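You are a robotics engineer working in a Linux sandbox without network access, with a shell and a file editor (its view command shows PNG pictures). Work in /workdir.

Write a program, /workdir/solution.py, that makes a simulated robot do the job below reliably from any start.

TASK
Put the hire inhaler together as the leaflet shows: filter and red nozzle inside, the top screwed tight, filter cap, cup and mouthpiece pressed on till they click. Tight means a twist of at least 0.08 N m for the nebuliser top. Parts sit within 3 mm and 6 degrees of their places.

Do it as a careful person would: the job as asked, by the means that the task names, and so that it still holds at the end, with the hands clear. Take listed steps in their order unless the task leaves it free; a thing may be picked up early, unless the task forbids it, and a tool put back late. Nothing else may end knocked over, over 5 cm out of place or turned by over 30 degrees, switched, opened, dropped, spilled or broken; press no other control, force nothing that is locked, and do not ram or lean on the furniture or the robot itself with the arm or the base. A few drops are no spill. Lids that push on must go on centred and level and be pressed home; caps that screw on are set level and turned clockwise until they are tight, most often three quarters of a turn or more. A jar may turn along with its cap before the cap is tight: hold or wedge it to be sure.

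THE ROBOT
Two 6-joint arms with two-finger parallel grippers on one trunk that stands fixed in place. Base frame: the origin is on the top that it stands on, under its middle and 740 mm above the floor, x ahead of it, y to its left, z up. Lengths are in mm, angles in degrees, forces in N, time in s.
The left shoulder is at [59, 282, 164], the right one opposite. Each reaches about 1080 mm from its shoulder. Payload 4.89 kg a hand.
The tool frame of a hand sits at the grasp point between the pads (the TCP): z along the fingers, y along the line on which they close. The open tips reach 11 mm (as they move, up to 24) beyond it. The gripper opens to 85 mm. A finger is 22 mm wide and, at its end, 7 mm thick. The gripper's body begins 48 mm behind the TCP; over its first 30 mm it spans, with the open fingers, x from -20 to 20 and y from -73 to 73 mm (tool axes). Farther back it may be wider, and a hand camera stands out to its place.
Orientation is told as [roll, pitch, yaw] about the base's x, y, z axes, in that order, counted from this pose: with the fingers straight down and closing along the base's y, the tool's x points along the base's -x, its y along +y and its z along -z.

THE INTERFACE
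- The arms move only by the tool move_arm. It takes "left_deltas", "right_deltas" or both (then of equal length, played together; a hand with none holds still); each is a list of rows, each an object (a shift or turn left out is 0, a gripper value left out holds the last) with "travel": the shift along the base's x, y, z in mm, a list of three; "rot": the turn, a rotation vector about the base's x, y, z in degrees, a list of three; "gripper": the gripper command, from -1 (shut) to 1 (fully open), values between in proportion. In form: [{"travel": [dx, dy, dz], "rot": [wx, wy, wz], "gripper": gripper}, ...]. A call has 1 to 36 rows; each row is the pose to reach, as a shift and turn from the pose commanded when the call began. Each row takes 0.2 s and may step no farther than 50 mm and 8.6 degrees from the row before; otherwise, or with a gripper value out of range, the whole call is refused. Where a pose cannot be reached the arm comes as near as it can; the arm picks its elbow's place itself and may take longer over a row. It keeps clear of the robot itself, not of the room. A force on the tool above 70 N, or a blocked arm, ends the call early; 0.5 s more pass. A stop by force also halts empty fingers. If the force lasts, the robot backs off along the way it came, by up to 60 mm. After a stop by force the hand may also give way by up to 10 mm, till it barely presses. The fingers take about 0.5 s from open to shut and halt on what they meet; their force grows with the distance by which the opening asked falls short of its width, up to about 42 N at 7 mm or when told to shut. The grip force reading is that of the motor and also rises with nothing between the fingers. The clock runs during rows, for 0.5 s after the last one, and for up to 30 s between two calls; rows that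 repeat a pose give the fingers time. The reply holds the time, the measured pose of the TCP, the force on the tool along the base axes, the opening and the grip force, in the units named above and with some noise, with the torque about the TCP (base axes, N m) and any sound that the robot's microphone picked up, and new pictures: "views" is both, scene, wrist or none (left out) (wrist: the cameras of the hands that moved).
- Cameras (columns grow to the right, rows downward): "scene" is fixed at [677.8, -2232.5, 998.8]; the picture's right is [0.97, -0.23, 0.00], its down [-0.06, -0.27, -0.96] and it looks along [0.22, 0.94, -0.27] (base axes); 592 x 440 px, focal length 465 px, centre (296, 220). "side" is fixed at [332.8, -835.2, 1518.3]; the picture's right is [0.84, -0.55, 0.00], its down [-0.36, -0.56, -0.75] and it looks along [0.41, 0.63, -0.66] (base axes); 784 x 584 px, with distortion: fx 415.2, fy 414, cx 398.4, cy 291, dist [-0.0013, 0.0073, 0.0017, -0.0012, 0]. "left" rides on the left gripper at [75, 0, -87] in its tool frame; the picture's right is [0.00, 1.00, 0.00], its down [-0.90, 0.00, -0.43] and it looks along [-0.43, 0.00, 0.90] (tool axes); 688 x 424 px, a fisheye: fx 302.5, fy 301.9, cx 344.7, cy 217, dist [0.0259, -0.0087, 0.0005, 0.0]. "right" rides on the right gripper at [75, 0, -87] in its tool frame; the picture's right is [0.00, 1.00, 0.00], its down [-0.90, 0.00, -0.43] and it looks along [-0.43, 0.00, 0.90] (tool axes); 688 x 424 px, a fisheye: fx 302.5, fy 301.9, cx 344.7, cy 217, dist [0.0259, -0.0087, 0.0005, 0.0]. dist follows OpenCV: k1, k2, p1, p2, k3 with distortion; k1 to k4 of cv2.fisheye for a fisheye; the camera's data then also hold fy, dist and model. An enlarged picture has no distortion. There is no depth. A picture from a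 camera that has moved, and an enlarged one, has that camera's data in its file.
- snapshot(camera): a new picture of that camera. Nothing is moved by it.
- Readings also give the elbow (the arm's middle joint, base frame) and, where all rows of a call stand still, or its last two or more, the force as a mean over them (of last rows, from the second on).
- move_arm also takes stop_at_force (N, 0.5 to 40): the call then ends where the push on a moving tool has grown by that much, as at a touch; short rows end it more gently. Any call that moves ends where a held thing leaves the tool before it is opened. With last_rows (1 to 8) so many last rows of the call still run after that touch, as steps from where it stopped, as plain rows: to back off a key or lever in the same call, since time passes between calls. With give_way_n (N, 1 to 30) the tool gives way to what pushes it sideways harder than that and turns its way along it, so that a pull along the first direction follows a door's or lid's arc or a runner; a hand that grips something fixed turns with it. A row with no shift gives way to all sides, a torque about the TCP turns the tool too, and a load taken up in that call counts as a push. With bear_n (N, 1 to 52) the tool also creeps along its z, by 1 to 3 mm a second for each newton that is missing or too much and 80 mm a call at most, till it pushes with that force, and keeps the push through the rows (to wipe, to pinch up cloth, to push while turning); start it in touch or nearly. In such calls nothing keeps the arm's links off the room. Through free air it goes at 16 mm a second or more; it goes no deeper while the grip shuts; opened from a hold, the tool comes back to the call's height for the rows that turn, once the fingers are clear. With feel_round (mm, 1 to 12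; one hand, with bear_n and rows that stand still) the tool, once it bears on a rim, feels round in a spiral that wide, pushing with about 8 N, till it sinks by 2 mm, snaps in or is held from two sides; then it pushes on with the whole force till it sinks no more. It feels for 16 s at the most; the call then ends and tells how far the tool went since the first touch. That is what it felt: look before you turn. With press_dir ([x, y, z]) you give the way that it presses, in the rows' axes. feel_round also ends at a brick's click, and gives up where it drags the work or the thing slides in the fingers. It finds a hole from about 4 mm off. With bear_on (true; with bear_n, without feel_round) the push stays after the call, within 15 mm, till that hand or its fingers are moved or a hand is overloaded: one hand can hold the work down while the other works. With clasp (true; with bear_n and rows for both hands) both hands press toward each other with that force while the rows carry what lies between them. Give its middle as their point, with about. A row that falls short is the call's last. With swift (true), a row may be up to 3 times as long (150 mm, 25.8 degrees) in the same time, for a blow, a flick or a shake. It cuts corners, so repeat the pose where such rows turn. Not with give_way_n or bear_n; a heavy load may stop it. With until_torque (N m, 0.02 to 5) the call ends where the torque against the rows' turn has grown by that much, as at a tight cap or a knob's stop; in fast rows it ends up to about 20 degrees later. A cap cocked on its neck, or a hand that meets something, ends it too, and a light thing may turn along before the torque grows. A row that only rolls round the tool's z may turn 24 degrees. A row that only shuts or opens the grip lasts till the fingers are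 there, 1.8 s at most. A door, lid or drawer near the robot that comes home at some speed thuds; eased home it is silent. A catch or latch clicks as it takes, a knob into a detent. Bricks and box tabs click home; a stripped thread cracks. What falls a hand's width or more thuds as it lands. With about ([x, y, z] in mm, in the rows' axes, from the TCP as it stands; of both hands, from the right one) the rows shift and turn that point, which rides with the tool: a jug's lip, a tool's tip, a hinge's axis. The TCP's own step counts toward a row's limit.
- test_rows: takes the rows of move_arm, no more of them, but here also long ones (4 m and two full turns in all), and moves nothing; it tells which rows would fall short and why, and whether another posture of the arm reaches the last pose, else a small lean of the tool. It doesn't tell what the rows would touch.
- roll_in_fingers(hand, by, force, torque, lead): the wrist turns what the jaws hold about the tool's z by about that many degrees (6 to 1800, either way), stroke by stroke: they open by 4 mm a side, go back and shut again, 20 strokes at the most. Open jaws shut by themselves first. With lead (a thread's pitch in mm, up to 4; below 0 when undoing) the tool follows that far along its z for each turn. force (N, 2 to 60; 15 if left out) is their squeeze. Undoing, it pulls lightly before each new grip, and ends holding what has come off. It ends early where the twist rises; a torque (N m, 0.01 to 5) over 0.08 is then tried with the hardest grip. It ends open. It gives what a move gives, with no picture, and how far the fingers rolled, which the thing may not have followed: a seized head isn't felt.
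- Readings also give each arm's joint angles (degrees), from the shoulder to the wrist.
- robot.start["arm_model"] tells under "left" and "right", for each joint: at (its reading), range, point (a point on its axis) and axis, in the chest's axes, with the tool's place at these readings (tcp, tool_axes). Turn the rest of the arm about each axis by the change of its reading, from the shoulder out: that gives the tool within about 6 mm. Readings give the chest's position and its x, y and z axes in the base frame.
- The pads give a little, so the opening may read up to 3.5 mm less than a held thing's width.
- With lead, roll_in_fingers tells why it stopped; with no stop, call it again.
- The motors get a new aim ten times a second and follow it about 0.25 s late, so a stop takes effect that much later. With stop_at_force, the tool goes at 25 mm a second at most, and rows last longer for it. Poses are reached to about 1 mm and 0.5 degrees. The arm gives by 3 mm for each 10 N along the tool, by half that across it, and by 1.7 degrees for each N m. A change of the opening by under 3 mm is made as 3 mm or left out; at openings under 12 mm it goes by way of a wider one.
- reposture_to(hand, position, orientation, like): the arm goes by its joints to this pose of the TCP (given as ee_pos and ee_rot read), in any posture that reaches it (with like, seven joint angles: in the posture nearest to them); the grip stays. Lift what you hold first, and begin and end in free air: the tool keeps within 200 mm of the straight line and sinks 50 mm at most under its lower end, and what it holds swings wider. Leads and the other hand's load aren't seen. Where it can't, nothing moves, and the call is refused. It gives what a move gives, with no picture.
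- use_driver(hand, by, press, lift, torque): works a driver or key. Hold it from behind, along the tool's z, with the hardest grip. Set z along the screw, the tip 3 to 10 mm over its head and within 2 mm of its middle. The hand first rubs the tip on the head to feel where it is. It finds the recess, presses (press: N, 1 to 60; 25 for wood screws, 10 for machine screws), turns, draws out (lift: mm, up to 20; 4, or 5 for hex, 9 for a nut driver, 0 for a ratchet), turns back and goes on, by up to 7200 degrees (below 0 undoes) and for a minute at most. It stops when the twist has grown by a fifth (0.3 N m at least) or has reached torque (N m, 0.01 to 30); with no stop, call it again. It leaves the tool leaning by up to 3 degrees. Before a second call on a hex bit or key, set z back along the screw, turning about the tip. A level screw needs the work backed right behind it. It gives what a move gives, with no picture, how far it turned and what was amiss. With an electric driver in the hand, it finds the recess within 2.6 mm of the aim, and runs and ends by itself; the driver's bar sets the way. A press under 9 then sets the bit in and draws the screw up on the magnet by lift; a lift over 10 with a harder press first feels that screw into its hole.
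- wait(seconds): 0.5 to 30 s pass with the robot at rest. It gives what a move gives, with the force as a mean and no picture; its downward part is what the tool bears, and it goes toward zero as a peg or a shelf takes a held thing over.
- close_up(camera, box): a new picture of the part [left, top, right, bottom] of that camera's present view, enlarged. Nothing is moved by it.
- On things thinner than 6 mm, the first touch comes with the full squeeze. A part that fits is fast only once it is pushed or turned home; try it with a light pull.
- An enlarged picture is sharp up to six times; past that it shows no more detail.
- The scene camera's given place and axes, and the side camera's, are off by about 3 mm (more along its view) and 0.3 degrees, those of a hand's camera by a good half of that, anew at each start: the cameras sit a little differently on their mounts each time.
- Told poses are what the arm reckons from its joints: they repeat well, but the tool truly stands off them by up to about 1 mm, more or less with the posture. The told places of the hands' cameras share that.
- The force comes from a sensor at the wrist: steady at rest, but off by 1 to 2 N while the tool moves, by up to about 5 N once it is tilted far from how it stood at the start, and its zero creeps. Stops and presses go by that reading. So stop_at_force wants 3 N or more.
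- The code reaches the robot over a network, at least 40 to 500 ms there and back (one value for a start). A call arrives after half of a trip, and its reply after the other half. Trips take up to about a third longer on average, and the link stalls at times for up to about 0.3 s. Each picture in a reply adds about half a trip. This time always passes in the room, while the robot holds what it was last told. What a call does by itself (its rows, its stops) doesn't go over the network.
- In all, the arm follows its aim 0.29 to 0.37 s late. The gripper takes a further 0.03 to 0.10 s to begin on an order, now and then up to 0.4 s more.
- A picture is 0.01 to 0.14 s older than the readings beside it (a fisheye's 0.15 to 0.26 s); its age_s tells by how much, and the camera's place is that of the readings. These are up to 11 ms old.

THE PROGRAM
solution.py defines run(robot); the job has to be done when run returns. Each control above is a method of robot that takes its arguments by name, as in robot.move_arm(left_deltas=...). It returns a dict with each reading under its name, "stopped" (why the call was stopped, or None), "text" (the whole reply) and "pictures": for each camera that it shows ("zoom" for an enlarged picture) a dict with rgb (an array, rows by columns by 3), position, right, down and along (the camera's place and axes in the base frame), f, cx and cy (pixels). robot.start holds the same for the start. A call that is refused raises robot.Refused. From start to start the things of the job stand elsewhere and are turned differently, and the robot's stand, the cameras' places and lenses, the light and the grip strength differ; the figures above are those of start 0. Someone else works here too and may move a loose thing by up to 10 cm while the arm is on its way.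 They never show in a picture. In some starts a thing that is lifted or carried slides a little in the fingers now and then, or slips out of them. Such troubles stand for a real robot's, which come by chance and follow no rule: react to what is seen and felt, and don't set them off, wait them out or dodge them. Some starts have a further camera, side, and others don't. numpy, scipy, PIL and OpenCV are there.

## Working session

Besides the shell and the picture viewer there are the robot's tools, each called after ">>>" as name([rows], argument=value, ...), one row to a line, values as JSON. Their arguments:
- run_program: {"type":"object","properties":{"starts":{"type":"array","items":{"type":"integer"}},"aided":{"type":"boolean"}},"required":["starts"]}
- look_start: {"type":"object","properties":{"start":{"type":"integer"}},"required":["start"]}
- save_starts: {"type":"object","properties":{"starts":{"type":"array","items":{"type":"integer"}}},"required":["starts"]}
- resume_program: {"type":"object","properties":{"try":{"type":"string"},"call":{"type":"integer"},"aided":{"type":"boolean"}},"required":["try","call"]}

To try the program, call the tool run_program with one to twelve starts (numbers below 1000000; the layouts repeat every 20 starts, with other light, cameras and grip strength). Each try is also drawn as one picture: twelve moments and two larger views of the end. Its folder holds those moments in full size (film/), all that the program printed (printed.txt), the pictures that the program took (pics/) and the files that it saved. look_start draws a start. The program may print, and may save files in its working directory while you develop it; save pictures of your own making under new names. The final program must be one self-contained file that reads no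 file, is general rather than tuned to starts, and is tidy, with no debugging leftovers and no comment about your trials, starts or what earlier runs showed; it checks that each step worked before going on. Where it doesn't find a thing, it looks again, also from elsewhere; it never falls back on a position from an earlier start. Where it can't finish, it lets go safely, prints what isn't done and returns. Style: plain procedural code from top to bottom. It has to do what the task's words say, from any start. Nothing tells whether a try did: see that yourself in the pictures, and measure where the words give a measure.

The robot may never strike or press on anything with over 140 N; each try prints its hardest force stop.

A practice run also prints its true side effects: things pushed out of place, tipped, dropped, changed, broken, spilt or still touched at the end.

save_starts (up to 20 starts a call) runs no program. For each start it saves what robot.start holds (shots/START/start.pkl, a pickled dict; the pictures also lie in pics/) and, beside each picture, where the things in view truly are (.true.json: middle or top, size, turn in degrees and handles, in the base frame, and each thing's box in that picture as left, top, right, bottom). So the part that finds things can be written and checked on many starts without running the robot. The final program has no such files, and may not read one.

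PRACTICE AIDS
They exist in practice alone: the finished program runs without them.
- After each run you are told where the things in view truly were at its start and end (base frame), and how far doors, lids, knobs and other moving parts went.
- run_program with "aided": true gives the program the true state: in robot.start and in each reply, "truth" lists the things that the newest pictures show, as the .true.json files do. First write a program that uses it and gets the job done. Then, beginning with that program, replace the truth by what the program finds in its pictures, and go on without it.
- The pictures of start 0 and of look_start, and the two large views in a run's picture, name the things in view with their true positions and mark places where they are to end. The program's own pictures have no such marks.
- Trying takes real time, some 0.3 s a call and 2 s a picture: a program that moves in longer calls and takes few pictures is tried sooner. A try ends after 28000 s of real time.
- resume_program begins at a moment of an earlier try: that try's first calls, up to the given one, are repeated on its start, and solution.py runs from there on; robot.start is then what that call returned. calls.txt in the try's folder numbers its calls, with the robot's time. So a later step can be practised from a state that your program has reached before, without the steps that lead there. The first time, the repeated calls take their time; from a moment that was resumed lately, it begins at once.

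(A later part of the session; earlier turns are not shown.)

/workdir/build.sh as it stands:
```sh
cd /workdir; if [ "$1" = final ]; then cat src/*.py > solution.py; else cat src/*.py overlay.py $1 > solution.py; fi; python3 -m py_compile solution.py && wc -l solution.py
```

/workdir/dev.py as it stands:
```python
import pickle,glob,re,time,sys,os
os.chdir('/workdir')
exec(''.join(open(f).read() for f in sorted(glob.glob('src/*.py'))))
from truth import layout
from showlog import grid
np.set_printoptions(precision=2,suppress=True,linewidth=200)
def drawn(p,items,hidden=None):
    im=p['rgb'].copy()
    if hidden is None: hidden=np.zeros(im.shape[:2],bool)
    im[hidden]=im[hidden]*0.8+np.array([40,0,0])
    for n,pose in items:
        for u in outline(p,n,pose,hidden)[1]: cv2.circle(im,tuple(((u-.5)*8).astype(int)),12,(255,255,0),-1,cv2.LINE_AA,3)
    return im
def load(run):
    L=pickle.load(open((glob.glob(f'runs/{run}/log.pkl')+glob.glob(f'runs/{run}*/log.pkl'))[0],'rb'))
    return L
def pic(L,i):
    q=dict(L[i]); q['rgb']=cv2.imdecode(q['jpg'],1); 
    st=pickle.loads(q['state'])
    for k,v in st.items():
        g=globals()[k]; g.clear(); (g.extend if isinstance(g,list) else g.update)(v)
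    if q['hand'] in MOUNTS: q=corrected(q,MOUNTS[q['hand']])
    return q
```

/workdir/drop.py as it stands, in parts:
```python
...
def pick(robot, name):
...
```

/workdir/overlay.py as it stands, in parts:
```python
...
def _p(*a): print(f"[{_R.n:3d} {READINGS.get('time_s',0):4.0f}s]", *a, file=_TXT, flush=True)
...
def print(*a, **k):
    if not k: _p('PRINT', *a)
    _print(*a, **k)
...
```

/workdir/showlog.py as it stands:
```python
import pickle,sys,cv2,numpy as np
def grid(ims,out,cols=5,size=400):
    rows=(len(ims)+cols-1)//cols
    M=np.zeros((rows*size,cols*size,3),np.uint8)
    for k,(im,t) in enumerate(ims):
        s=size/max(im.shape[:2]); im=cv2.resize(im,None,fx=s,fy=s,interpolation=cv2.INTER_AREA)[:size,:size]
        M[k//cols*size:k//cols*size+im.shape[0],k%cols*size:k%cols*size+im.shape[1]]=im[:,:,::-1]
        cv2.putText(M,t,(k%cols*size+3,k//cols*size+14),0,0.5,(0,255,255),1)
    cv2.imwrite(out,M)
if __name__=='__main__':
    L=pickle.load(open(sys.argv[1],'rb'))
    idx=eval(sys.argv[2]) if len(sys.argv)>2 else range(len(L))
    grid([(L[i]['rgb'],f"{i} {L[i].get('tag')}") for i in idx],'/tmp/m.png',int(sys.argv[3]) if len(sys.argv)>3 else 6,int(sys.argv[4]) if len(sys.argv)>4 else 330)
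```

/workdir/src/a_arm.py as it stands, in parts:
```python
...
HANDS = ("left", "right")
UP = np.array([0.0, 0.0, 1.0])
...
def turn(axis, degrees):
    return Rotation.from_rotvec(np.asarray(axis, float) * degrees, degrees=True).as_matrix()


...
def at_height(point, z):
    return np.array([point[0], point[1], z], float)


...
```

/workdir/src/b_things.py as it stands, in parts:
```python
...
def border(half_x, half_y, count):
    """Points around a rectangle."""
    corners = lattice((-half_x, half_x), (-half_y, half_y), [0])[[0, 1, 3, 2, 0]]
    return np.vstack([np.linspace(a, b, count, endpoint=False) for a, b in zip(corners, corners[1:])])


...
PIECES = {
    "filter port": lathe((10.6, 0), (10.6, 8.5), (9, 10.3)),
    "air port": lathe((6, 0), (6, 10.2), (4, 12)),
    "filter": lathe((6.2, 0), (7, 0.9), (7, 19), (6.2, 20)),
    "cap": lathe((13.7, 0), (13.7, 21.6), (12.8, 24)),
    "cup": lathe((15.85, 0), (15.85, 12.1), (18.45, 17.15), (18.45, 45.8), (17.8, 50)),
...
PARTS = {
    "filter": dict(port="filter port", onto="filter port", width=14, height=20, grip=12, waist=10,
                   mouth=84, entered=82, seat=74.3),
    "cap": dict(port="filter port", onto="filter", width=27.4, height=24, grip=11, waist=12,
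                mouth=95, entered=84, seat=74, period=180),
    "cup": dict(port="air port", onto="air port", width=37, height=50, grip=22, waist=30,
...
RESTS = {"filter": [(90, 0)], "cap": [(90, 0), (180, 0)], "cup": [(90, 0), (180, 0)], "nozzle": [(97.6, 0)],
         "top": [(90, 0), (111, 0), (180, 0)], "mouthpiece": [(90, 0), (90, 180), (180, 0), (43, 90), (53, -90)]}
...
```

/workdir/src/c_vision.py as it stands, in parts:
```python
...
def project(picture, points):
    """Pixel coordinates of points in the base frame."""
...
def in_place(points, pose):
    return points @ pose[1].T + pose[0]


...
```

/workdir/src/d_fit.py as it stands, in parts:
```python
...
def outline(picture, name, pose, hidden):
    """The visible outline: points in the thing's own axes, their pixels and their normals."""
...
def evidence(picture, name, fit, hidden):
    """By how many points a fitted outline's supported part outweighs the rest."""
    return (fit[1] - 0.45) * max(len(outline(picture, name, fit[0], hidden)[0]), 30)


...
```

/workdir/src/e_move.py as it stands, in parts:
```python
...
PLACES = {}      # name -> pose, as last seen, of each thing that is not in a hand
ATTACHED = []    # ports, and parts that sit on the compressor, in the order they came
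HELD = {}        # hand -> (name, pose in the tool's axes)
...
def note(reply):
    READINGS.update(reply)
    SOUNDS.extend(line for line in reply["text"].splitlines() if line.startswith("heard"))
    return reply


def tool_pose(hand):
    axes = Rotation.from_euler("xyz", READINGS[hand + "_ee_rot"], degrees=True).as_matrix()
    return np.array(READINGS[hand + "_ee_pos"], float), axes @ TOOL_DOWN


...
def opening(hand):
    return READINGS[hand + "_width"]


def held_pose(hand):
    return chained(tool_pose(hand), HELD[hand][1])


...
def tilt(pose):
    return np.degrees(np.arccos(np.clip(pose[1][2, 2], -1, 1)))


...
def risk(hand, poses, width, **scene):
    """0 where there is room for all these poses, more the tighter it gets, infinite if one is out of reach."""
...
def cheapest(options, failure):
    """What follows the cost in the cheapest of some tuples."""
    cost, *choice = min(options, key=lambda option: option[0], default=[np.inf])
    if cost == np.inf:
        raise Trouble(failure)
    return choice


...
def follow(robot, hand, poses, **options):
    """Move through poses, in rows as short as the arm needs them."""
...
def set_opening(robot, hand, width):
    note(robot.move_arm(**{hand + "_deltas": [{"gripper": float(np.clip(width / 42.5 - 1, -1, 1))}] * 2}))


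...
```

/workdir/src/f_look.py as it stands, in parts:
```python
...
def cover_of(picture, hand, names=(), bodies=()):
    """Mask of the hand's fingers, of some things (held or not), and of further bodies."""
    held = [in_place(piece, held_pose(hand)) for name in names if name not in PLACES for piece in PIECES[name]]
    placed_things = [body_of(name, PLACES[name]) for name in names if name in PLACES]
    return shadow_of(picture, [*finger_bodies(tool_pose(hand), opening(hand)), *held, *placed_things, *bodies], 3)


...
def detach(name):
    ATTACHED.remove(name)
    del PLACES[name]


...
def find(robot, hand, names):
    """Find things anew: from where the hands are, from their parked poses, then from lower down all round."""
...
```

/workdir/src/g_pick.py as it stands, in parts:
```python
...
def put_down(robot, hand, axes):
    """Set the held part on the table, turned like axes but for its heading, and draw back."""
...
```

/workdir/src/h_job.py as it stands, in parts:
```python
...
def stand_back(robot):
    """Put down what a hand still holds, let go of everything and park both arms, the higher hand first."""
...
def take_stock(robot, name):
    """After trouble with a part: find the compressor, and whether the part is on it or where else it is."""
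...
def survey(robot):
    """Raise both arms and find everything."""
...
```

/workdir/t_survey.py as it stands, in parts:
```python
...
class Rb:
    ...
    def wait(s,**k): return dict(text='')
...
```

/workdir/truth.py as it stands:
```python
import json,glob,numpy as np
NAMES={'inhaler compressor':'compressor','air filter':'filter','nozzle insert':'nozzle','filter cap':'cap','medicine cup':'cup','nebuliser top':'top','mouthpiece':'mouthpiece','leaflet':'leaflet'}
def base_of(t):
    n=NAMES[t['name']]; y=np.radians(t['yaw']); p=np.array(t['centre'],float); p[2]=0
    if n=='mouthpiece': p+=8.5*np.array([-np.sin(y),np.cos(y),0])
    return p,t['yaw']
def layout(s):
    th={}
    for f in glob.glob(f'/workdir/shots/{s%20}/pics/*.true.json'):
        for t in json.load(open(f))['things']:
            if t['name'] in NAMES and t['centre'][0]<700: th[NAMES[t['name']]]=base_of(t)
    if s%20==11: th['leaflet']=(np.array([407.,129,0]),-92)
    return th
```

```bash
cd /workdir && for s in 1 8; do echo == $s; grep -A400 INJECT runs/022_start$s/log.txt | grep -v " pic " | cut -c1-130 | head -48; done; tail -12 runs/022_start8/moves.txt | cut -c1-260
```

```text
== 1
[ 44   77s]   INJECT filter [271.8 -84.2  96.1] lean 28
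[ 45   77s]       TRUE filter 294 -202 10 50 0
[ 48   82s] PRINT Trouble with the filter: the filter has slipped out of the fingers.
[ 62   98s] found compressor [340.0, 67.0, 0.0] 52/0 
[ 68  102s] found filter [296.0, -203.0, 0.0] -0/0 
[ 68  102s]    plan 246 the filter is out of reach
[ 73  112s]    plan 145 the filter is out of reach
[ 75  118s] taking filter right yaw 70 lean 0 w 14.0 [ 294.  -201.9   36.1]
[ 78  124s]       TRUE filter 294 -201 65 50 0
[ 78  126s]    plan 160 the filter's place is out of r
[ 79  126s]       TRUE filter 304 59 103 83 0
[ 83  131s]       TRUE filter 305 31 100 83 0
[ 84  132s]       TRUE filter 306 31 96 83 0
[ 85  133s]       TRUE filter 306 31 88 83 0
[ 86  136s]       TRUE filter 306 31 84 83 0
[ 86  138s]    bear filter 18 {} grip 78.5:0(1) 74.8:19(6)
[ 88  140s]    plan 0 the filter cannot be pressed
[ 92  148s]    bear filter 10 {} tips 74.0:2(1) 73.9:9(2)
[ 97  153s] inspected right [335.7  68.2   0. ] 51.7
[ 97  153s]    plan 342 the cap is out of reach
[101  158s]    plan 298 the cap is out of reach
[103  166s] taking cap right yaw 50 lean 0 w 27.4 [246.9 -35.1  34.5]
[104  166s]       TRUE cap 189 25 12 49 0
[105  172s] PRINT Trouble with the cap: the fingers did not get the cap.
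[118  188s] found compressor [340.0, 67.0, 0.0] 52/0 
[124  192s] found cap [194.0, 22.0, 0.0] 48/0 
[124  192s]    plan 805 the cap is out of reach
[128  201s]    plan 673 the cap is out of reach
[130  208s] taking cap right yaw 40 lean 0 w 27.4 [189.4  24.1  34.5]
[133  214s]       TRUE cap 190 24 67 49 0
[134  216s]       TRUE cap 195 14 76 46 30
[134  218s]   INJECT cap [189.7  24.6  96.1] lean 30
[135  218s]       TRUE cap 173 -47 12 -172 180
[138  223s] PRINT Trouble with the cap: the cap has slipped out of the fingers.
[145  235s] PRINT Not done: cap, cup, nozzle, top, mouthpiece.
[145  235s] PRINT | 235s cpu 38
== 8
[ 41   84s]   INJECT filter [254.3 -99.1 112.6] lean 32
[ 42   84s]       TRUE filter 196 -69 7 62 90
[ 42   84s]       TRUE cap 211 -49 12 24 0
[ 43   86s]       TRUE filter 198 -65 7 61 90
[ 45   90s] PRINT Trouble with the filter: the filter has slipped out of the fingers.
[ 59  110s] found compressor [328.0, 34.0, 0.0] 52/0 
[ 65  115s] found filter [190.0, -58.0, 7.0] -29/90 
[ 65  115s]    plan 20078 the filter is out of reach
[ 69  124s]    plan 19738 the filter is out of reach
[ 71  130s] taking filter left yaw 151 lean 0 w 14.0 [198.9 -65.7  26.1]
[ 72  134s] PRINT Trouble with the filter: the fingers met something beside the filter.
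[ 80  149s] PRINT Not done: filter, cap, cup, nozzle, top, mouthpiece.
[ 80  149s] PRINT | 149s cpu 23
53 left [222.4, 254.3, 608.6] [-0.8, -4.7, -85.4] w 84.8 0.1 F [0.3, -0.3, -0.1] J [3.9, -24.8, 0.0, 64.8, 39.9, 85.2, -81.6] None | left joints allow a turn about the tool's z of: [90.0, -250.0]
66 left [222.4, 254.4, 608.6] [-0.8, -4.7, -85.4] w 31.5 0.0 F [0.2, 0.1, -0.3] J [3.9, -24.8, 0.0, 64.8, 39.9, 85.2, -81.6] None | left joints allow a turn about the tool's z of: [90.0, -250.0]
67 left [197.9, -62.5, 114.8] [0.1, -0.4, 151.2] w 31.5 0.0 F [0.0, -0.7, 0.3] J [58.4, 8.7, 0.0, 116.6, 125.1, 89.7, -150.4] None | left joints allow a turn about the tool's z of: [20.0, -320.0]
70 left [198.0, -62.5, 114.9] [0.1, -0.4, 151.2] w 31.5 0.0 F [0.1, -0.5, 0.4] J [58.4, 8.7, 0.0, 116.6, 125.1, 89.7, -150.4] None | left joints allow a turn about the tool's z of: [20.0, -320.0]
71 left [199.4, -65.5, 114.8] [-0.2, 0.0, 151.2] w 31.5 0.0 F [0.0, -0.2, 0.1] J [58.7, 9.1, 0.0, 116.2, 125.3, 90.2, -150.1] None | left joints allow a turn about the tool's z of: [20.0, -320.0]
72 left [198.4, -65.8, 47.0] [-0.2, 0.0, 151.2] w 31.5 0.2 F [0.1, -0.8, 1.3] J [58.8, 15.9, 0.0, 120.3, 136.2, 90.2, -150.0] stopped in row 20 (left hand): the force on the tool changed by as much as was asked; the commanded pose now lies on the row's line, a
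74 right [231.4, -263.7, 607.9] [0.2, -4.9, 87.8] w 85.3 0.1 F [0.9, -0.1, 0.3] J [0.5, -25.0, 0.0, 65.1, 40.1, 85.1, -87.3] None | right joints allow a turn about the tool's z of: [260.0, -80.0]
76 left [198.4, -65.8, 47.0] [-0.2, 0.0, 151.2] w 31.5 0.1 F [0.1, -0.5, 1.0] J [58.8, 15.9, 0.0, 120.4, 136.2, 90.2, -150.0] None | left joints allow a turn about the tool's z of: [20.0, -320.0]
77 left [198.4, -65.5, 107.7] [-0.2, 0.0, 151.2] w 31.5 0.2 F [-0.4, -0.7, 0.3] J [58.8, 9.8, 0.0, 116.7, 126.4, 90.2, -150.1] None | left joints allow a turn about the tool's z of: [20.0, -320.0]
78 left [222.6, 253.6, 607.9] [-0.6, -4.8, -85.7] w 31.5 0.2 F [0.6, -0.6, -0.2] J [4.0, -25.0, 0.0, 65.2, 40.3, 85.1, -81.6] None | left joints allow a turn about the tool's z of: [90.0, -250.0]
79 left [222.5, 254.5, 607.8] [-0.6, -4.8, -85.7] w 31.5 0.0 F [0.2, -0.5, 0.0] J [3.7, -25.1, 0.0, 65.2, 40.2, 85.1, -82.0] None | left joints allow a turn about the tool's z of: [90.0, -250.0]
80 left [222.6, 254.5, 607.7] [-0.6, -4.8, -85.7] w 85.3 0.1 F [0.4, -0.3, -0.4] J [3.7, -25.1, 0.0, 65.2, 40.2, 85.1, -82.0] None | left joints allow a turn about the tool's z of: [90.0, -250.0]
```

```bash
cd /workdir && cat > drop2.py <<'EOF'


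# ---- harness: lay each part down on purpose, then practise standing it up
def _run(robot):
    note(robot.start); survey(robot)
    g = np.random.default_rng(int(robot.start['pictures']['left']['rgb'].sum()) + SEED)
    for name in DROP:
        for k in range(3):
            try:
                if k: stand_back(robot); find(robot, HANDS[0], [name])
                hand = pick(robot, name); break
            except (Trouble, robot.Refused) as why: print('first pick', name, why)
        else: continue
        p, a = tool_pose(hand); options = []
        for _ in range(30):
            ang = g.uniform(0, 2 * np.pi); R = turn([np.cos(ang), np.sin(ang), 0], g.uniform(*LEAN)); foot = held_pose(hand)[0]
            pose = at_height(foot, g.uniform(*HIGH) + PARTS[name]['width'] * 0.35) + R @ (p - foot), R @ a
            options.append((risk(hand, [pose], opening(hand) + 14, load=HELD[hand]) // 400, pose))
        follow(robot, hand, cheapest(options, 'drop'))
        _p('  INJECT', name, tool_pose(hand)[0], f'lean {180-tilt(tool_pose(hand)):.0f}')
        set_opening(robot, hand, opening(hand) + 14); note(robot.wait(seconds=0.5)); del HELD[hand]
        result = 'FAILED'
        for k in range(2):
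            try:
                stand_back(robot); take_stock(robot, name)
                if not k: before = int(_TRUE[name][4])
                if name in ATTACHED: detach(name); break
                hand = pick(robot, name)
                put_down(robot, hand, np.eye(3)); result = 'ok' if _TRUE[name][4] < 3 else 'WRONG'; break
            except (Trouble, robot.Refused) as why: print('   ', name, why)
        print(name, 'tilt', before, result)
    stand_back(robot)
SEED = 0; DROP = list(PARTS); LEAN = (40, 55); HIGH = (8, 25)
EOF
sh build.sh drop2.py
```

```text
1515 solution.py
```

>>> run_program(starts=[1,5,9], aided=true)

```text
start 1: the program ran to its end; ended at 963 s after 458 calls; force stops 0; side effects: none; picture: runs/023_start1/film.png
truly, at the start (base frame, mm): inhaler compressor middle [336.0, 68.0, 43.0], turned 52.0 degrees; air filter middle [272.0, -85.0, 10.0], turned 30.0 degrees; nozzle insert middle [208.0, -82.0, 23.0], turned 30.0 degrees; filter cap middle [247.0, -35.0, 12.0], turned 47.0 degrees; medicine cup middle [564.0, 90.0, 25.0], turned 54.0 degrees; nebuliser top middle [483.0, 169.0, 21.0], turned 27.0 degrees; mouthpiece middle [517.0, 266.0, 19.0], turned 91.0 degrees; leaflet middle [169.0, 243.0, 133.0], turned 52.0 degrees
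truly, at the end (base frame, mm): inhaler compressor middle [336.0, 68.0, 43.0], turned 52.0 degrees; air filter middle [273.0, -85.0, 10.0], turned -57.0 degrees; nozzle insert middle [223.0, -115.0, 9.0], turned 18.0 degrees; filter cap middle [233.0, 23.0, 12.0], turned -10.0 degrees; medicine cup middle [569.0, 90.0, 25.0], turned 177.0 degrees; nebuliser top middle [488.0, 168.0, 21.0], turned 62.0 degrees; mouthpiece middle [512.0, 273.0, 19.0], turned 180.0 degrees
filter tilt 90 ok
    cap the cap is out of reach
    cap the cap is out of reach
cap tilt 180 FAILED
cup tilt 90 ok
    nozzle the fingers did not get the nozzle
    nozzle the fingers did not get the nozzle
nozzle tilt 97 FAILED
top tilt 0 ok
mouthpiece tilt 92 ok
| 962s cpu 250

start 5: the program ran to its end; ended at 1012 s after 452 calls; force stops 0; side effects: none; picture: runs/023_start5/film.png
truly, at the start (base frame, mm): inhaler compressor middle [289.0, -9.0, 43.0], turned 146.0 degrees; air filter middle [480.0, -46.0, 10.0], turned 164.0 degrees; nozzle insert middle [396.0, -180.0, 23.0], turned 166.0 degrees; filter cap middle [306.0, -183.0, 12.0], turned 141.0 degrees; medicine cup middle [241.0, 153.0, 25.0], turned 146.0 degrees; nebuliser top middle [125.0, 49.0, 21.0], turned 111.0 degrees; mouthpiece middle [92.0, 205.0, 19.0], turned 147.0 degrees; leaflet middle [163.0, -243.0, 133.0], turned 135.0 degrees
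truly, at the end (base frame, mm): inhaler compressor middle [289.0, -9.0, 43.0], turned 146.0 degrees; nozzle insert middle [395.0, -176.0, 23.0], turned -31.0 degrees; filter cap middle [306.0, -180.0, 12.0], turned 149.0 degrees; medicine cup middle [255.0, 201.0, 18.0], turned 153.0 degrees; nebuliser top middle [269.0, 154.0, 17.0], turned -142.0 degrees; mouthpiece middle [98.0, 223.0, 19.0], turned 146.0 degrees
filter tilt 90 ok
cap tilt 0 ok
    cup the fingers did not get the cup
    cup the fingers did not get the cup
cup tilt 90 FAILED
first pick nozzle the arm fell short of its pose
nozzle tilt 97 ok
    top the fingers met something beside the top
    top the fingers met something beside the top
top tilt 111 FAILED
    mouthpiece the arm fell short of its pose
    mouthpiece the arm fell short of its pose
mouthpiece tilt 0 FAILED
| 1012s cpu 147

start 9: the program ran to its end; ended at 543 s after 286 calls; force stops 0; side effects: none; picture: runs/023_start9/film.png
truly, at the start (base frame, mm): inhaler compressor middle [337.0, 19.0, 43.0], turned 44.0 degrees; air filter middle [296.0, -145.0, 10.0], turned 33.0 degrees; nozzle insert middle [116.0, -46.0, 23.0], turned 21.0 degrees; filter cap middle [173.0, 22.0, 12.0], turned 59.0 degrees; medicine cup middle [503.0, 40.0, 25.0], turned 55.0 degrees; nebuliser top middle [444.0, 195.0, 21.0], turned 78.0 degrees; mouthpiece middle [504.0, 326.0, 19.0], turned 104.0 degrees; leaflet middle [194.0, 255.0, 133.0], turned 52.0 degrees
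truly, at the end (base frame, mm): inhaler compressor middle [337.0, 19.0, 43.0], turned 44.0 degrees; nozzle insert middle [118.0, -41.0, 23.0], turned -87.0 degrees; filter cap middle [175.0, 19.0, 12.0], turned 59.0 degrees; medicine cup middle [507.0, 37.0, 25.0], turned 17.0 degrees; nebuliser top middle [440.0, 172.0, 21.0], turned 73.0 degrees; mouthpiece middle [504.0, 326.0, 19.0], turned 104.0 degrees; leaflet middle [194.0, 255.0, 133.0], turned 52.0 degrees
filter tilt 0 ok
cap tilt 0 ok
cup tilt 0 ok
nozzle tilt 97 ok
    top there is no clear way
    top there is no clear way
top tilt 97 FAILED
first pick mouthpiece there is no clear way
first pick mouthpiece there is no clear way
first pick mouthpiece there is no clear way
Traceback (most recent call last):
  File "solution.py", line 1479, in run
    try: _run(_R)
         ~~~~^^^^
  File "solution.py", line 1514, in _run
    stand_back(robot)
    ~~~~~~~~~~^^^^^^^
  File "solution.py", line 1342, in stand_back
    park(robot, hand)
    ~~~~^^^^^^^^^^^^^
  File "solution.py", line 723, in park
    travel(robot, hand, arm_frames(hand, PARKED[hand])[:2])
    ~~~~~~^^^^^^^^^^^^^^^^^^^^^^^^^^^^^^^^^^^^^^^^^^^^^^^^^
  File "solution.py", line 694, in travel
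    raise Trouble("there is no clear way")
<run_path>.Trouble: there is no clear way

| 543s cpu 75
```

```bash
cd /workdir; f() { awk -v n="$2" '/INJECT/{on=($0~"INJECT "n)} on' runs/023_start$1/log.txt | grep -v " pic \|found compr" | cut -c1-120 | head -$3; }; echo "== 1 cap"; f 1 cap 8; echo "== 1 nozzle"; f 1 nozzle 12; echo "== 5 cup"; f 5 cup 24; echo "== 5 top"; f 5 top 12;  echo "== 5 mouth"; f 5 mouth 10; echo "== 9 top"; f 9 top 8
```

```text
== 1 cap
[106  197s]   INJECT cap [265.7 -54.2  48. ] lean 50
[107  197s]       TRUE cap 233 23 12 -10 180
[128  220s] found cap [238.0, 21.0, 24.0] -113/180 
[128  220s] PRINT     cap the cap is out of reach
[144  236s] found cap [238.0, 21.0, 24.0] -6/180 
[144  236s]    plan 82670 the cap is out of reach
[154  259s] calibrated left [-1.94, 1.02, -1.59, 0.3, -0.04, -0.0] [336.   68.5   0. ] 51.7 sup 0.92
[159  268s]    plan 15798 the cap is out of reach
== 1 nozzle
[249  475s]   INJECT nozzle [ 226.2 -118.6   69.7] lean 41
[250  475s]       TRUE nozzle 223 -115 9 18 97
[270  496s] found nozzle [216.0, -93.0, 12.0] 108/98 
[270  496s]    plan 692 the nozzle is out of reach
[276  508s]    plan 534 the nozzle is out of reach
[281  522s]    plan 477 the nozzle is out of reach
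[284  530s] taking nozzle right yaw 108 lean 36 w 13.0 [ 227.8 -131.1   28. ]
[286  535s] PRINT     nozzle the fingers did not get the nozzle
[305  554s] found nozzle [216.0, -93.0, 12.0] 108/98 
[305  554s]    plan 693 the nozzle is out of reach
[310  566s]    plan 532 the nozzle is out of reach
[316  581s]    plan 477 the nozzle is out of reach
== 5 cup
[154  358s]   INJECT cup [262.9 181.5  53.4] lean 52
[155  358s]       TRUE cup 207 218 19 -21 90
[156  360s]       TRUE cup 185 226 19 -21 90
[175  389s] found cup [176.0, 202.0, 18.0] 69/90 
[175  389s]    plan 1892 the cup is out of reach
[180  401s]    plan 1687 the cup is out of reach
[182  409s] taking cup left yaw 249 lean 0 w 37.0 [186.9 230.9  33. ]
[184  415s] PRINT     cup the fingers did not get the cup
[189  421s]    ** move_arm [] stopped in row 4 (left hand): the held thing left the tool; the commanded pose is now the 
[205  445s] found cup [178.0, 201.0, 18.0] 69/90 
[205  445s]    plan 1877 the cup is out of reach
[209  455s]    plan 1676 the cup is out of reach
[212  464s] taking cup left yaw 249 lean 0 w 37.0 [189.2 230.3  33. ]
[214  469s]       TRUE cup 190 225 18 -21 90
[214  471s] PRINT     cup the fingers did not get the cup
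[214  471s] PRINT cup tilt 90 FAILED
[214  471s]    plan 1 the nozzle is out of reach
[215  471s]       TRUE cup 184 227 19 -21 90
[216  474s]       TRUE cup 244 205 19 159 90
[216  479s] PRINT first pick nozzle the arm fell short of its pose
[229  500s] found nozzle [396.0, -176.0, -0.0] 0/0 
[229  500s]    plan 102 the nozzle is out of reach
[234  511s]    plan 0 the nozzle is out of reach
[236  518s] taking nozzle left yaw 230 lean 0 w 13.0 [ 395.7 -179.9   60.1]
== 5 top
[303  677s]   INJECT top [120.4  59.9  64.3] lean 27
[304  677s]       TRUE top 156 -66 18 -113 111
[324  708s] found top [137.0, -60.0, 25.0] 173/111 
[324  708s]    plan 2959 the top is out of reach
[329  722s]    plan 3364 the top is out of reach
[332  733s] taking top left yaw 174 lean 0 w 43.7 [142.4 -63.9  36.4]
[333  733s]       TRUE leaflet 158 -249 133 137 0
[333  738s] PRINT     top the fingers met something beside the top
[353  767s] found top [137.0, -60.0, 25.0] 174/111 
[353  767s]    plan 2948 the top is out of reach
[358  781s]    plan 3332 the top is out of reach
[361  793s] taking top left yaw 174 lean 0 w 43.7 [142.4 -63.9  36.4]
== 5 mouth
[389  886s]   INJECT mouthpiece [ 83.1 204.5  98.8] lean 10
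[390  886s]       TRUE mouthpiece 98 223 19 146 0
[410  916s] found mouthpiece [93.0, 215.0, 0.0] 146/0 
[410  916s]    plan 238133 the mouthpiece is out of reach
[419  944s] calibrated right [-1.3, -1.79, -1.35, -0.0, 0.07, 0.03] [289.9  -8.9   0. ] 146.4 sup 0.94
[421  950s] PRINT     mouthpiece the arm fell short of its pose
[440  978s] found mouthpiece [94.0, 215.0, 0.0] 146/0 
[440  978s]    plan 235913 the mouthpiece is out of reach
[443  994s] PRINT     mouthpiece the arm fell short of its pose
[443  994s] PRINT mouthpiece tilt 0 FAILED
== 9 top
[258  511s]   INJECT top [445.8 209.4  49.4] lean 43
[259  511s]       TRUE top 440 172 21 73 0
[265  519s] PRINT     top there is no clear way
[270  525s] PRINT     top there is no clear way
[270  525s] PRINT top tilt 97 FAILED
[270  525s]    plan 40 the mouthpiece is out of reach
[271  526s] PRINT first pick mouthpiece there is no clear way
[276  532s] PRINT first pick mouthpiece there is no clear way
```

```bash
cd /workdir && m() { awk -v a=$2 -v b=$3 '$1>=a && $1<=b' runs/023_start$1/moves.txt | sed 's/| .*joints allow[^/]*//; s/J \[.*\] \(None\|stopped\)/\1/' | cut -c1-220; }; echo nozzle; m 1 284 286; echo cup; m 5 182 190; m 5 213 216; echo top9; m 9 258 266; echo mouth5; m 5 420 421
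```

```text
nozzle
284 right [240.2, -170.3, 85.0] [0.0, -35.5, 107.9] w 31.3 0.1 F [0.6, -1.0, -0.7] None 
285 right [229.8, -139.4, 40.0] [0.0, -35.5, 107.9] w 31.3 0.2 F [-0.2, -1.7, -0.1] None 
286 right [229.8, -139.4, 40.0] [0.0, -35.5, 107.4] w 0.0 28.5 F [0.4, -1.4, 0.0] None 
cup
182 left [187.0, 230.8, 115.1] [-0.3, 0.1, -111.0] w 55.1 0.1 F [-0.6, -0.4, 0.2] None 
183 left [186.5, 231.0, 51.0] [-0.3, 0.1, -111.0] w 55.1 0.1 F [-0.4, 0.5, 0.3] None 
184 left [189.1, 229.7, 60.0] [0.4, 0.1, -111.0] w 0.0 36.7 F [0.7, -0.6, 26.1] None 
186 right [175.9, -222.0, 607.7] [2.2, -3.3, 73.4] w 85.1 0.1 F [-0.6, -0.2, -0.1] None 
188 left [189.4, 230.1, 60.0] [0.4, 0.1, -111.0] w 0.0 37.0 F [0.8, -1.1, 25.2] None 
189 left [186.0, 231.4, 90.1] [0.0, 0.1, -111.0] w 0.0 38.0 F [-0.6, -0.4, -0.1] stopped in row 4 (left hand): the held thing left the tool; the commanded pose is now the measured one / stopped in row 4 (left hand): the 
190 left [189.0, 230.0, 120.0] [-0.1, 0.1, -111.0] w 0.0 37.5 F [0.2, 0.0, -0.5] None 
213 left [189.3, 230.4, 49.5] [0.2, -0.1, -110.6] w 55.1 0.1 F [-0.5, 0.2, 0.6] None 
214 left [192.0, 228.7, 60.4] [0.3, 0.1, -110.7] w 0.0 36.2 F [-1.7, 1.7, 30.9] None 
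215 left [191.2, 229.0, 60.7] [0.0, 0.2, -110.7] w 30.7 0.0 F [-0.2, -0.1, -0.1] None 
216 left [393.2, -175.2, 103.5] [-0.3, -0.3, -139.9] w 30.7 0.1 F [-0.8, -0.4, 0.5] None 
top9
258 right [445.8, 209.4, 49.4] [24.6, 36.5, 118.3] w 43.7 43.6 F [-0.5, 0.7, 0.5] None 
259 right [445.9, 209.6, 49.6] [24.5, 36.4, 118.3] w 57.5 0.1 F [-0.5, 0.9, 0.3] None 
262 left [216.8, 249.5, 608.1] [-1.0, -4.8, -84.3] w 85.3 0.1 F [-0.3, 0.6, -0.2] None 
264 right [445.9, 209.6, 49.6] [24.5, 36.4, 118.3] w 57.5 0.1 F [-0.4, 0.9, 0.6] None 
265 right [445.9, 210.9, 51.5] [24.4, 36.4, 118.2] w 57.5 0.0 F [-0.5, 0.7, 0.5] None 
mouth5
420 right [308.9, -10.4, 155.9] [-0.2, 0.0, -15.3] w 45.9 0.1 F [-0.8, -0.3, 0.1] None 
421 right [146.7, 182.5, 127.0] [0.0, -0.2, 43.7] w 45.9 0.0 F [-0.2, -0.4, 0.2] None 
```

```bash
cd /workdir && grep -h "^285 " runs/023_start1/moves.txt; grep -h "^183 \|^213 \|^421 " runs/023_start5/moves.txt; grep -h "^265 " runs/023_start9/moves.txt;  grep -h "^236 \|^237 " runs/023_start5/moves.txt
```

```text
285 right [229.8, -139.4, 40.0] [0.0, -35.5, 107.9] w 31.3 0.2 F [-0.2, -1.7, -0.1] J [3.4, -13.6, 0.0, 158.9, 135.2, 55.8, -107.6] None | right hand out of reach, approached as far as the arm can: row 15 (row 15: the arm would meet the robot's body; short by 4.0 mm and 0.0 degrees) / right joints allow a turn about the tool's z of: [280.0, -60.0]
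183 left [186.5, 231.0, 51.0] [-0.3, 0.1, -111.0] w 55.1 0.1 F [-0.4, 0.5, 0.3] J [20.3, -33.9, 0.0, 158.6, 124.5, 90.1, -90.7] None | left hand out of reach, approached as far as the arm can: row 18 (row 18: the arm would meet the robot's body; short by 6.0 mm and 0.0 degrees) / left joints allow a turn about the tool's z of: [80.0, 0.0]
213 left [189.3, 230.4, 49.5] [0.2, -0.1, -110.6] w 55.1 0.1 F [-0.5, 0.2, 0.6] J [19.9, -33.3, 0.0, 158.9, 125.7, 89.9, -90.6] None | left hand out of reach, approached as far as the arm can: row 18 (row 18: the arm would meet the robot's body; short by 4.0 mm and 0.0 degrees) / left joints allow a turn about the tool's z of: [80.0, -260.0]
421 right [146.7, 182.5, 127.0] [0.0, -0.2, 43.7] w 45.9 0.0 F [-0.2, -0.4, 0.2] J [69.1, 20.9, 0.0, 98.5, 119.6, 90.1, 25.4] None | right hand out of reach, approached as far as the arm can: row 10 (row 10: the arm would meet the other arm; short by 28.0 mm and 6.0 degrees) / right joints allow a turn about the tool's z of: [50.0, -200.0]
265 right [445.9, 210.9, 51.5] [24.4, 36.4, 118.2] w 57.5 0.0 F [-0.5, 0.7, 0.5] J [53.9, 79.8, 0.0, 2.3, 42.5, 107.9, -49.7] None | right hand out of reach, approached as far as the arm can: row 1 (row 1: joint 3 at its end (1 is at the shoulder); short by 13.0 mm and 0.0 degrees) / right joints allow a turn about the tool's z of: [220.0, -120.0]
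236 left [395.4, -179.8, 115.3] [0.1, 0.1, -130.1] w 30.7 0.1 F [-0.7, 0.0, 0.5] J [49.6, 31.3, 0.0, 84.5, 115.9, 90.1, -80.5] None | left joints allow a turn about the tool's z of: [90.0, -250.0]
237 left [395.6, -179.8, 59.6] [0.1, 0.1, -130.1] w 30.7 0.1 F [-0.4, -0.5, 0.5] J [49.6, 34.9, 0.0, 87.6, 122.6, 90.1, -80.6] None | left joints allow a turn about the tool's z of: [90.0, -250.0]
```

```bash
cd /workdir && cat > t_conf.py <<'EOF'
from dev import *
rows=[]
for run in sorted(glob.glob('runs/02[123]_*')+glob.glob('runs/019_*')):
    L=load(run[5:])
    for i,q in enumerate(L):
        f=[f for f in q['fits'] if f[0] in PARTS and f[3] is not None and f[4][0] in (14,22) and f[4][1]==(3,3,0,0,0,10) and f[1][0][2]<110]
        if len(f)<2 or f[0][0]!=f[1][0]: continue
        name=f[0][0]; f=[x for x in f if x[0]==name]
        if len(f)!=1+len(RESTS[name]): continue
        p=pic(L,i); hand=q['hand']
        lid=[in_place(border(85,65,1)+74*UP,PLACES['compressor'])] if f[0][1][0][2]<50 else []
        hid=cover_of(p,hand,[n for n in PLACES if n in PIECES and n!=name],lid)
        ev=[evidence(p,name,x[1:3],hid)*(1.2 if k==0 else 1) for k,x in enumerate(f)]; b=f[int(np.argmax(ev))]
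        share=outline(p,name,b[1],hid)[3]; t=q['truth'].get(name)
        if t is None or b[2]<0.5: continue
        mid=in_place(PARTS[name]['height']/2*UP,b[1]); d=np.linalg.norm((mid-t[:3])[:2])
        rows.append((run[5:],i,name,b[2],share,d,tilt(b[1]),t[4],np.linalg.norm(p['position']-mid)))
pickle.dump(rows,open('/tmp/rows.pkl','wb'))
good=[r for r in rows if r[5]<20 and abs(r[6]-r[7])<25]
print(len(good),'good; lowest:')
for r in sorted(good,key=lambda r:r[3]*r[4])[:14]: print('  ',r[:3],np.round(r[3:],2))
bad=[r for r in rows if r not in good]
print(len(bad),'bad; highest:')
for r in sorted(bad,key=lambda r:-r[3]*r[4])[:12]: print('  ',r[:3],np.round(r[3:],2))
print('lying good',[(r[0][-2:],r[1],r[2],round(r[3],2)) for r in good if r[7]>20 and r[8]<260])
EOF
python3 t_conf.py
```

```text
207 good; lowest:
   ('023_start1', 27, 'cap') [  0.72   0.74   5.1  180.   180.   744.35]
   ('023_start1', 33, 'cap') [  0.72   0.73   5.08 180.   180.   744.36]
   ('022_start8', 18, 'filter') [  0.96   0.67   2.29  90.    90.   739.18]
   ('023_start1', 82, 'mouthpiece') [  0.7    1.     8.19  90.    92.   203.92]
   ('023_start1', 83, 'mouthpiece') [  0.72   1.     8.22  90.    92.   182.03]
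   ('021_start8', 12, 'filter') [  0.72   1.     0.34   0.     0.   206.73]
   ('019_start14', 38, 'filter') [  0.73   1.     1.38   0.     0.   209.23]
   ('019_start14', 30, 'filter') [  0.74   1.     1.36   0.     0.   209.07]
   ('019_start14', 22, 'filter') [  0.74   1.     0.94   0.     0.   208.14]
   ('019_start14', 54, 'filter') [  0.75   1.     1.16   0.     0.   209.19]
   ('019_start14', 46, 'filter') [  0.76   1.     0.86   0.     0.   209.44]
   ('022_start8', 12, 'filter') [  0.76   1.     0.25   0.     0.   206.49]
   ('019_start13', 12, 'filter') [  0.76   1.     1.24   0.     0.   207.06]
   ('019_start14', 37, 'filter') [  0.76   1.     3.07   0.     0.   793.7 ]
43 bad; highest:
   ('021_start4', 46, 'filter') [  0.62   1.   472.68  90.    90.   685.19]
   ('021_start4', 62, 'filter') [  0.62   1.   680.19  90.    90.   926.28]
   ('021_start4', 165, 'filter') [  0.61   1.   648.84  90.    90.   985.76]
   ('021_start4', 181, 'filter') [  0.61   1.   720.37  90.    90.   695.42]
   ('021_start4', 173, 'filter') [  0.61   1.   630.74  90.    90.   710.56]
   ('021_start4', 107, 'filter') [  0.6    1.   779.71  90.    90.   744.2 ]
   ('021_start4', 156, 'filter') [  0.6    1.   714.8   90.    90.   783.08]
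   ('021_start4', 122, 'filter') [  0.59   1.   630.82  90.    90.   710.59]
   ('021_start4', 88, 'filter') [  0.58   1.   818.99  90.    90.   716.07]
   ('021_start4', 22, 'filter') [  0.58   1.   769.26  90.    90.   706.73]
   ('021_start4', 83, 'filter') [  0.57   1.   688.11  90.    90.   700.54]
   ('021_start4', 73, 'filter') [  0.56   1.   685.61  90.    90.   930.79]
lying good [('t1', 19, 'filter', 0.96), ('t1', 26, 'filter', 0.94), ('t1', 33, 'filter', 0.95), ('t1', 40, 'filter', 0.96), ('t1', 47, 'filter', 0.95), ('t8', 19, 'filter', 0.9), ('t8', 29, 'filter', 0.93), ('t8', 36, 'filter', 0.94), ('t8', 43, 'filter', 0.95), ('t8', 19, 'filter', 0.92), ('t1', 19, 'filter', 0.97), ('t1', 37, 'cap', 0.88), ('t1', 38, 'cap', 0.94), ('t1', 46, 'cup', 0.92), ('t1', 47, 'cup', 0.93), ('t1', 56, 'nozzle', 0.92), ('t1', 57, 'nozzle', 0.98), ('t1', 64, 'nozzle', 0.91), ('t1', 65, 'nozzle', 0.98), ('t1', 81, 'mouthpiece', 0.84), ('t1', 82, 'mouthpiece', 0.7), ('t1', 83, 'mouthpiece', 0.72), ('t5', 19, 'filter', 0.94), ('t5', 37, 'cup', 0.92), ('t5', 44, 'cup', 0.92), ('t5', 55, 'nozzle', 0.98), ('t5', 64, 'top', 0.94), ('t5', 71, 'top', 0.94), ('t5', 72, 'top', 0.88), ('t9', 44, 'nozzle', 0.92), ('t9', 45, 'nozzle', 0.96)]
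```

```bash
cd /workdir && cat > v3.py <<'EOF'
from dev import *
items=eval(sys.argv[1]); cols=int(sys.argv[2]); size=int(sys.argv[3]); ims=[]
for run,idx in items:
    L=load(run)
    for i in idx:
        p=pic(L,i); name=p['fits'][0][0]; b=max([f for f in p['fits'] if f[0]==name],key=lambda f:f[2])
        im=drawn(p,[b[:2]]); c=project(p,in_place(PARTS[name]['height']/2*UP,b[1])).astype(int); r=int(48*p['f']/np.linalg.norm(p['position']-b[1][0]))
        im=cv2.copyMakeBorder(im,r,r,r,r,0)[c[1]:c[1]+2*r,c[0]:c[0]+2*r]
        ims.append((im,f"{run[-2:]}:{i} {name} {tilt(b[1]):.0f} {b[2]:.2f}"))
grid(ims,'/tmp/m.png',cols,size)
EOF
python3 v3.py "[('023_start1',[37,46,81,82]),('023_start5',[37,64,72,55])]" 4 380
```

```text
(no output)
```

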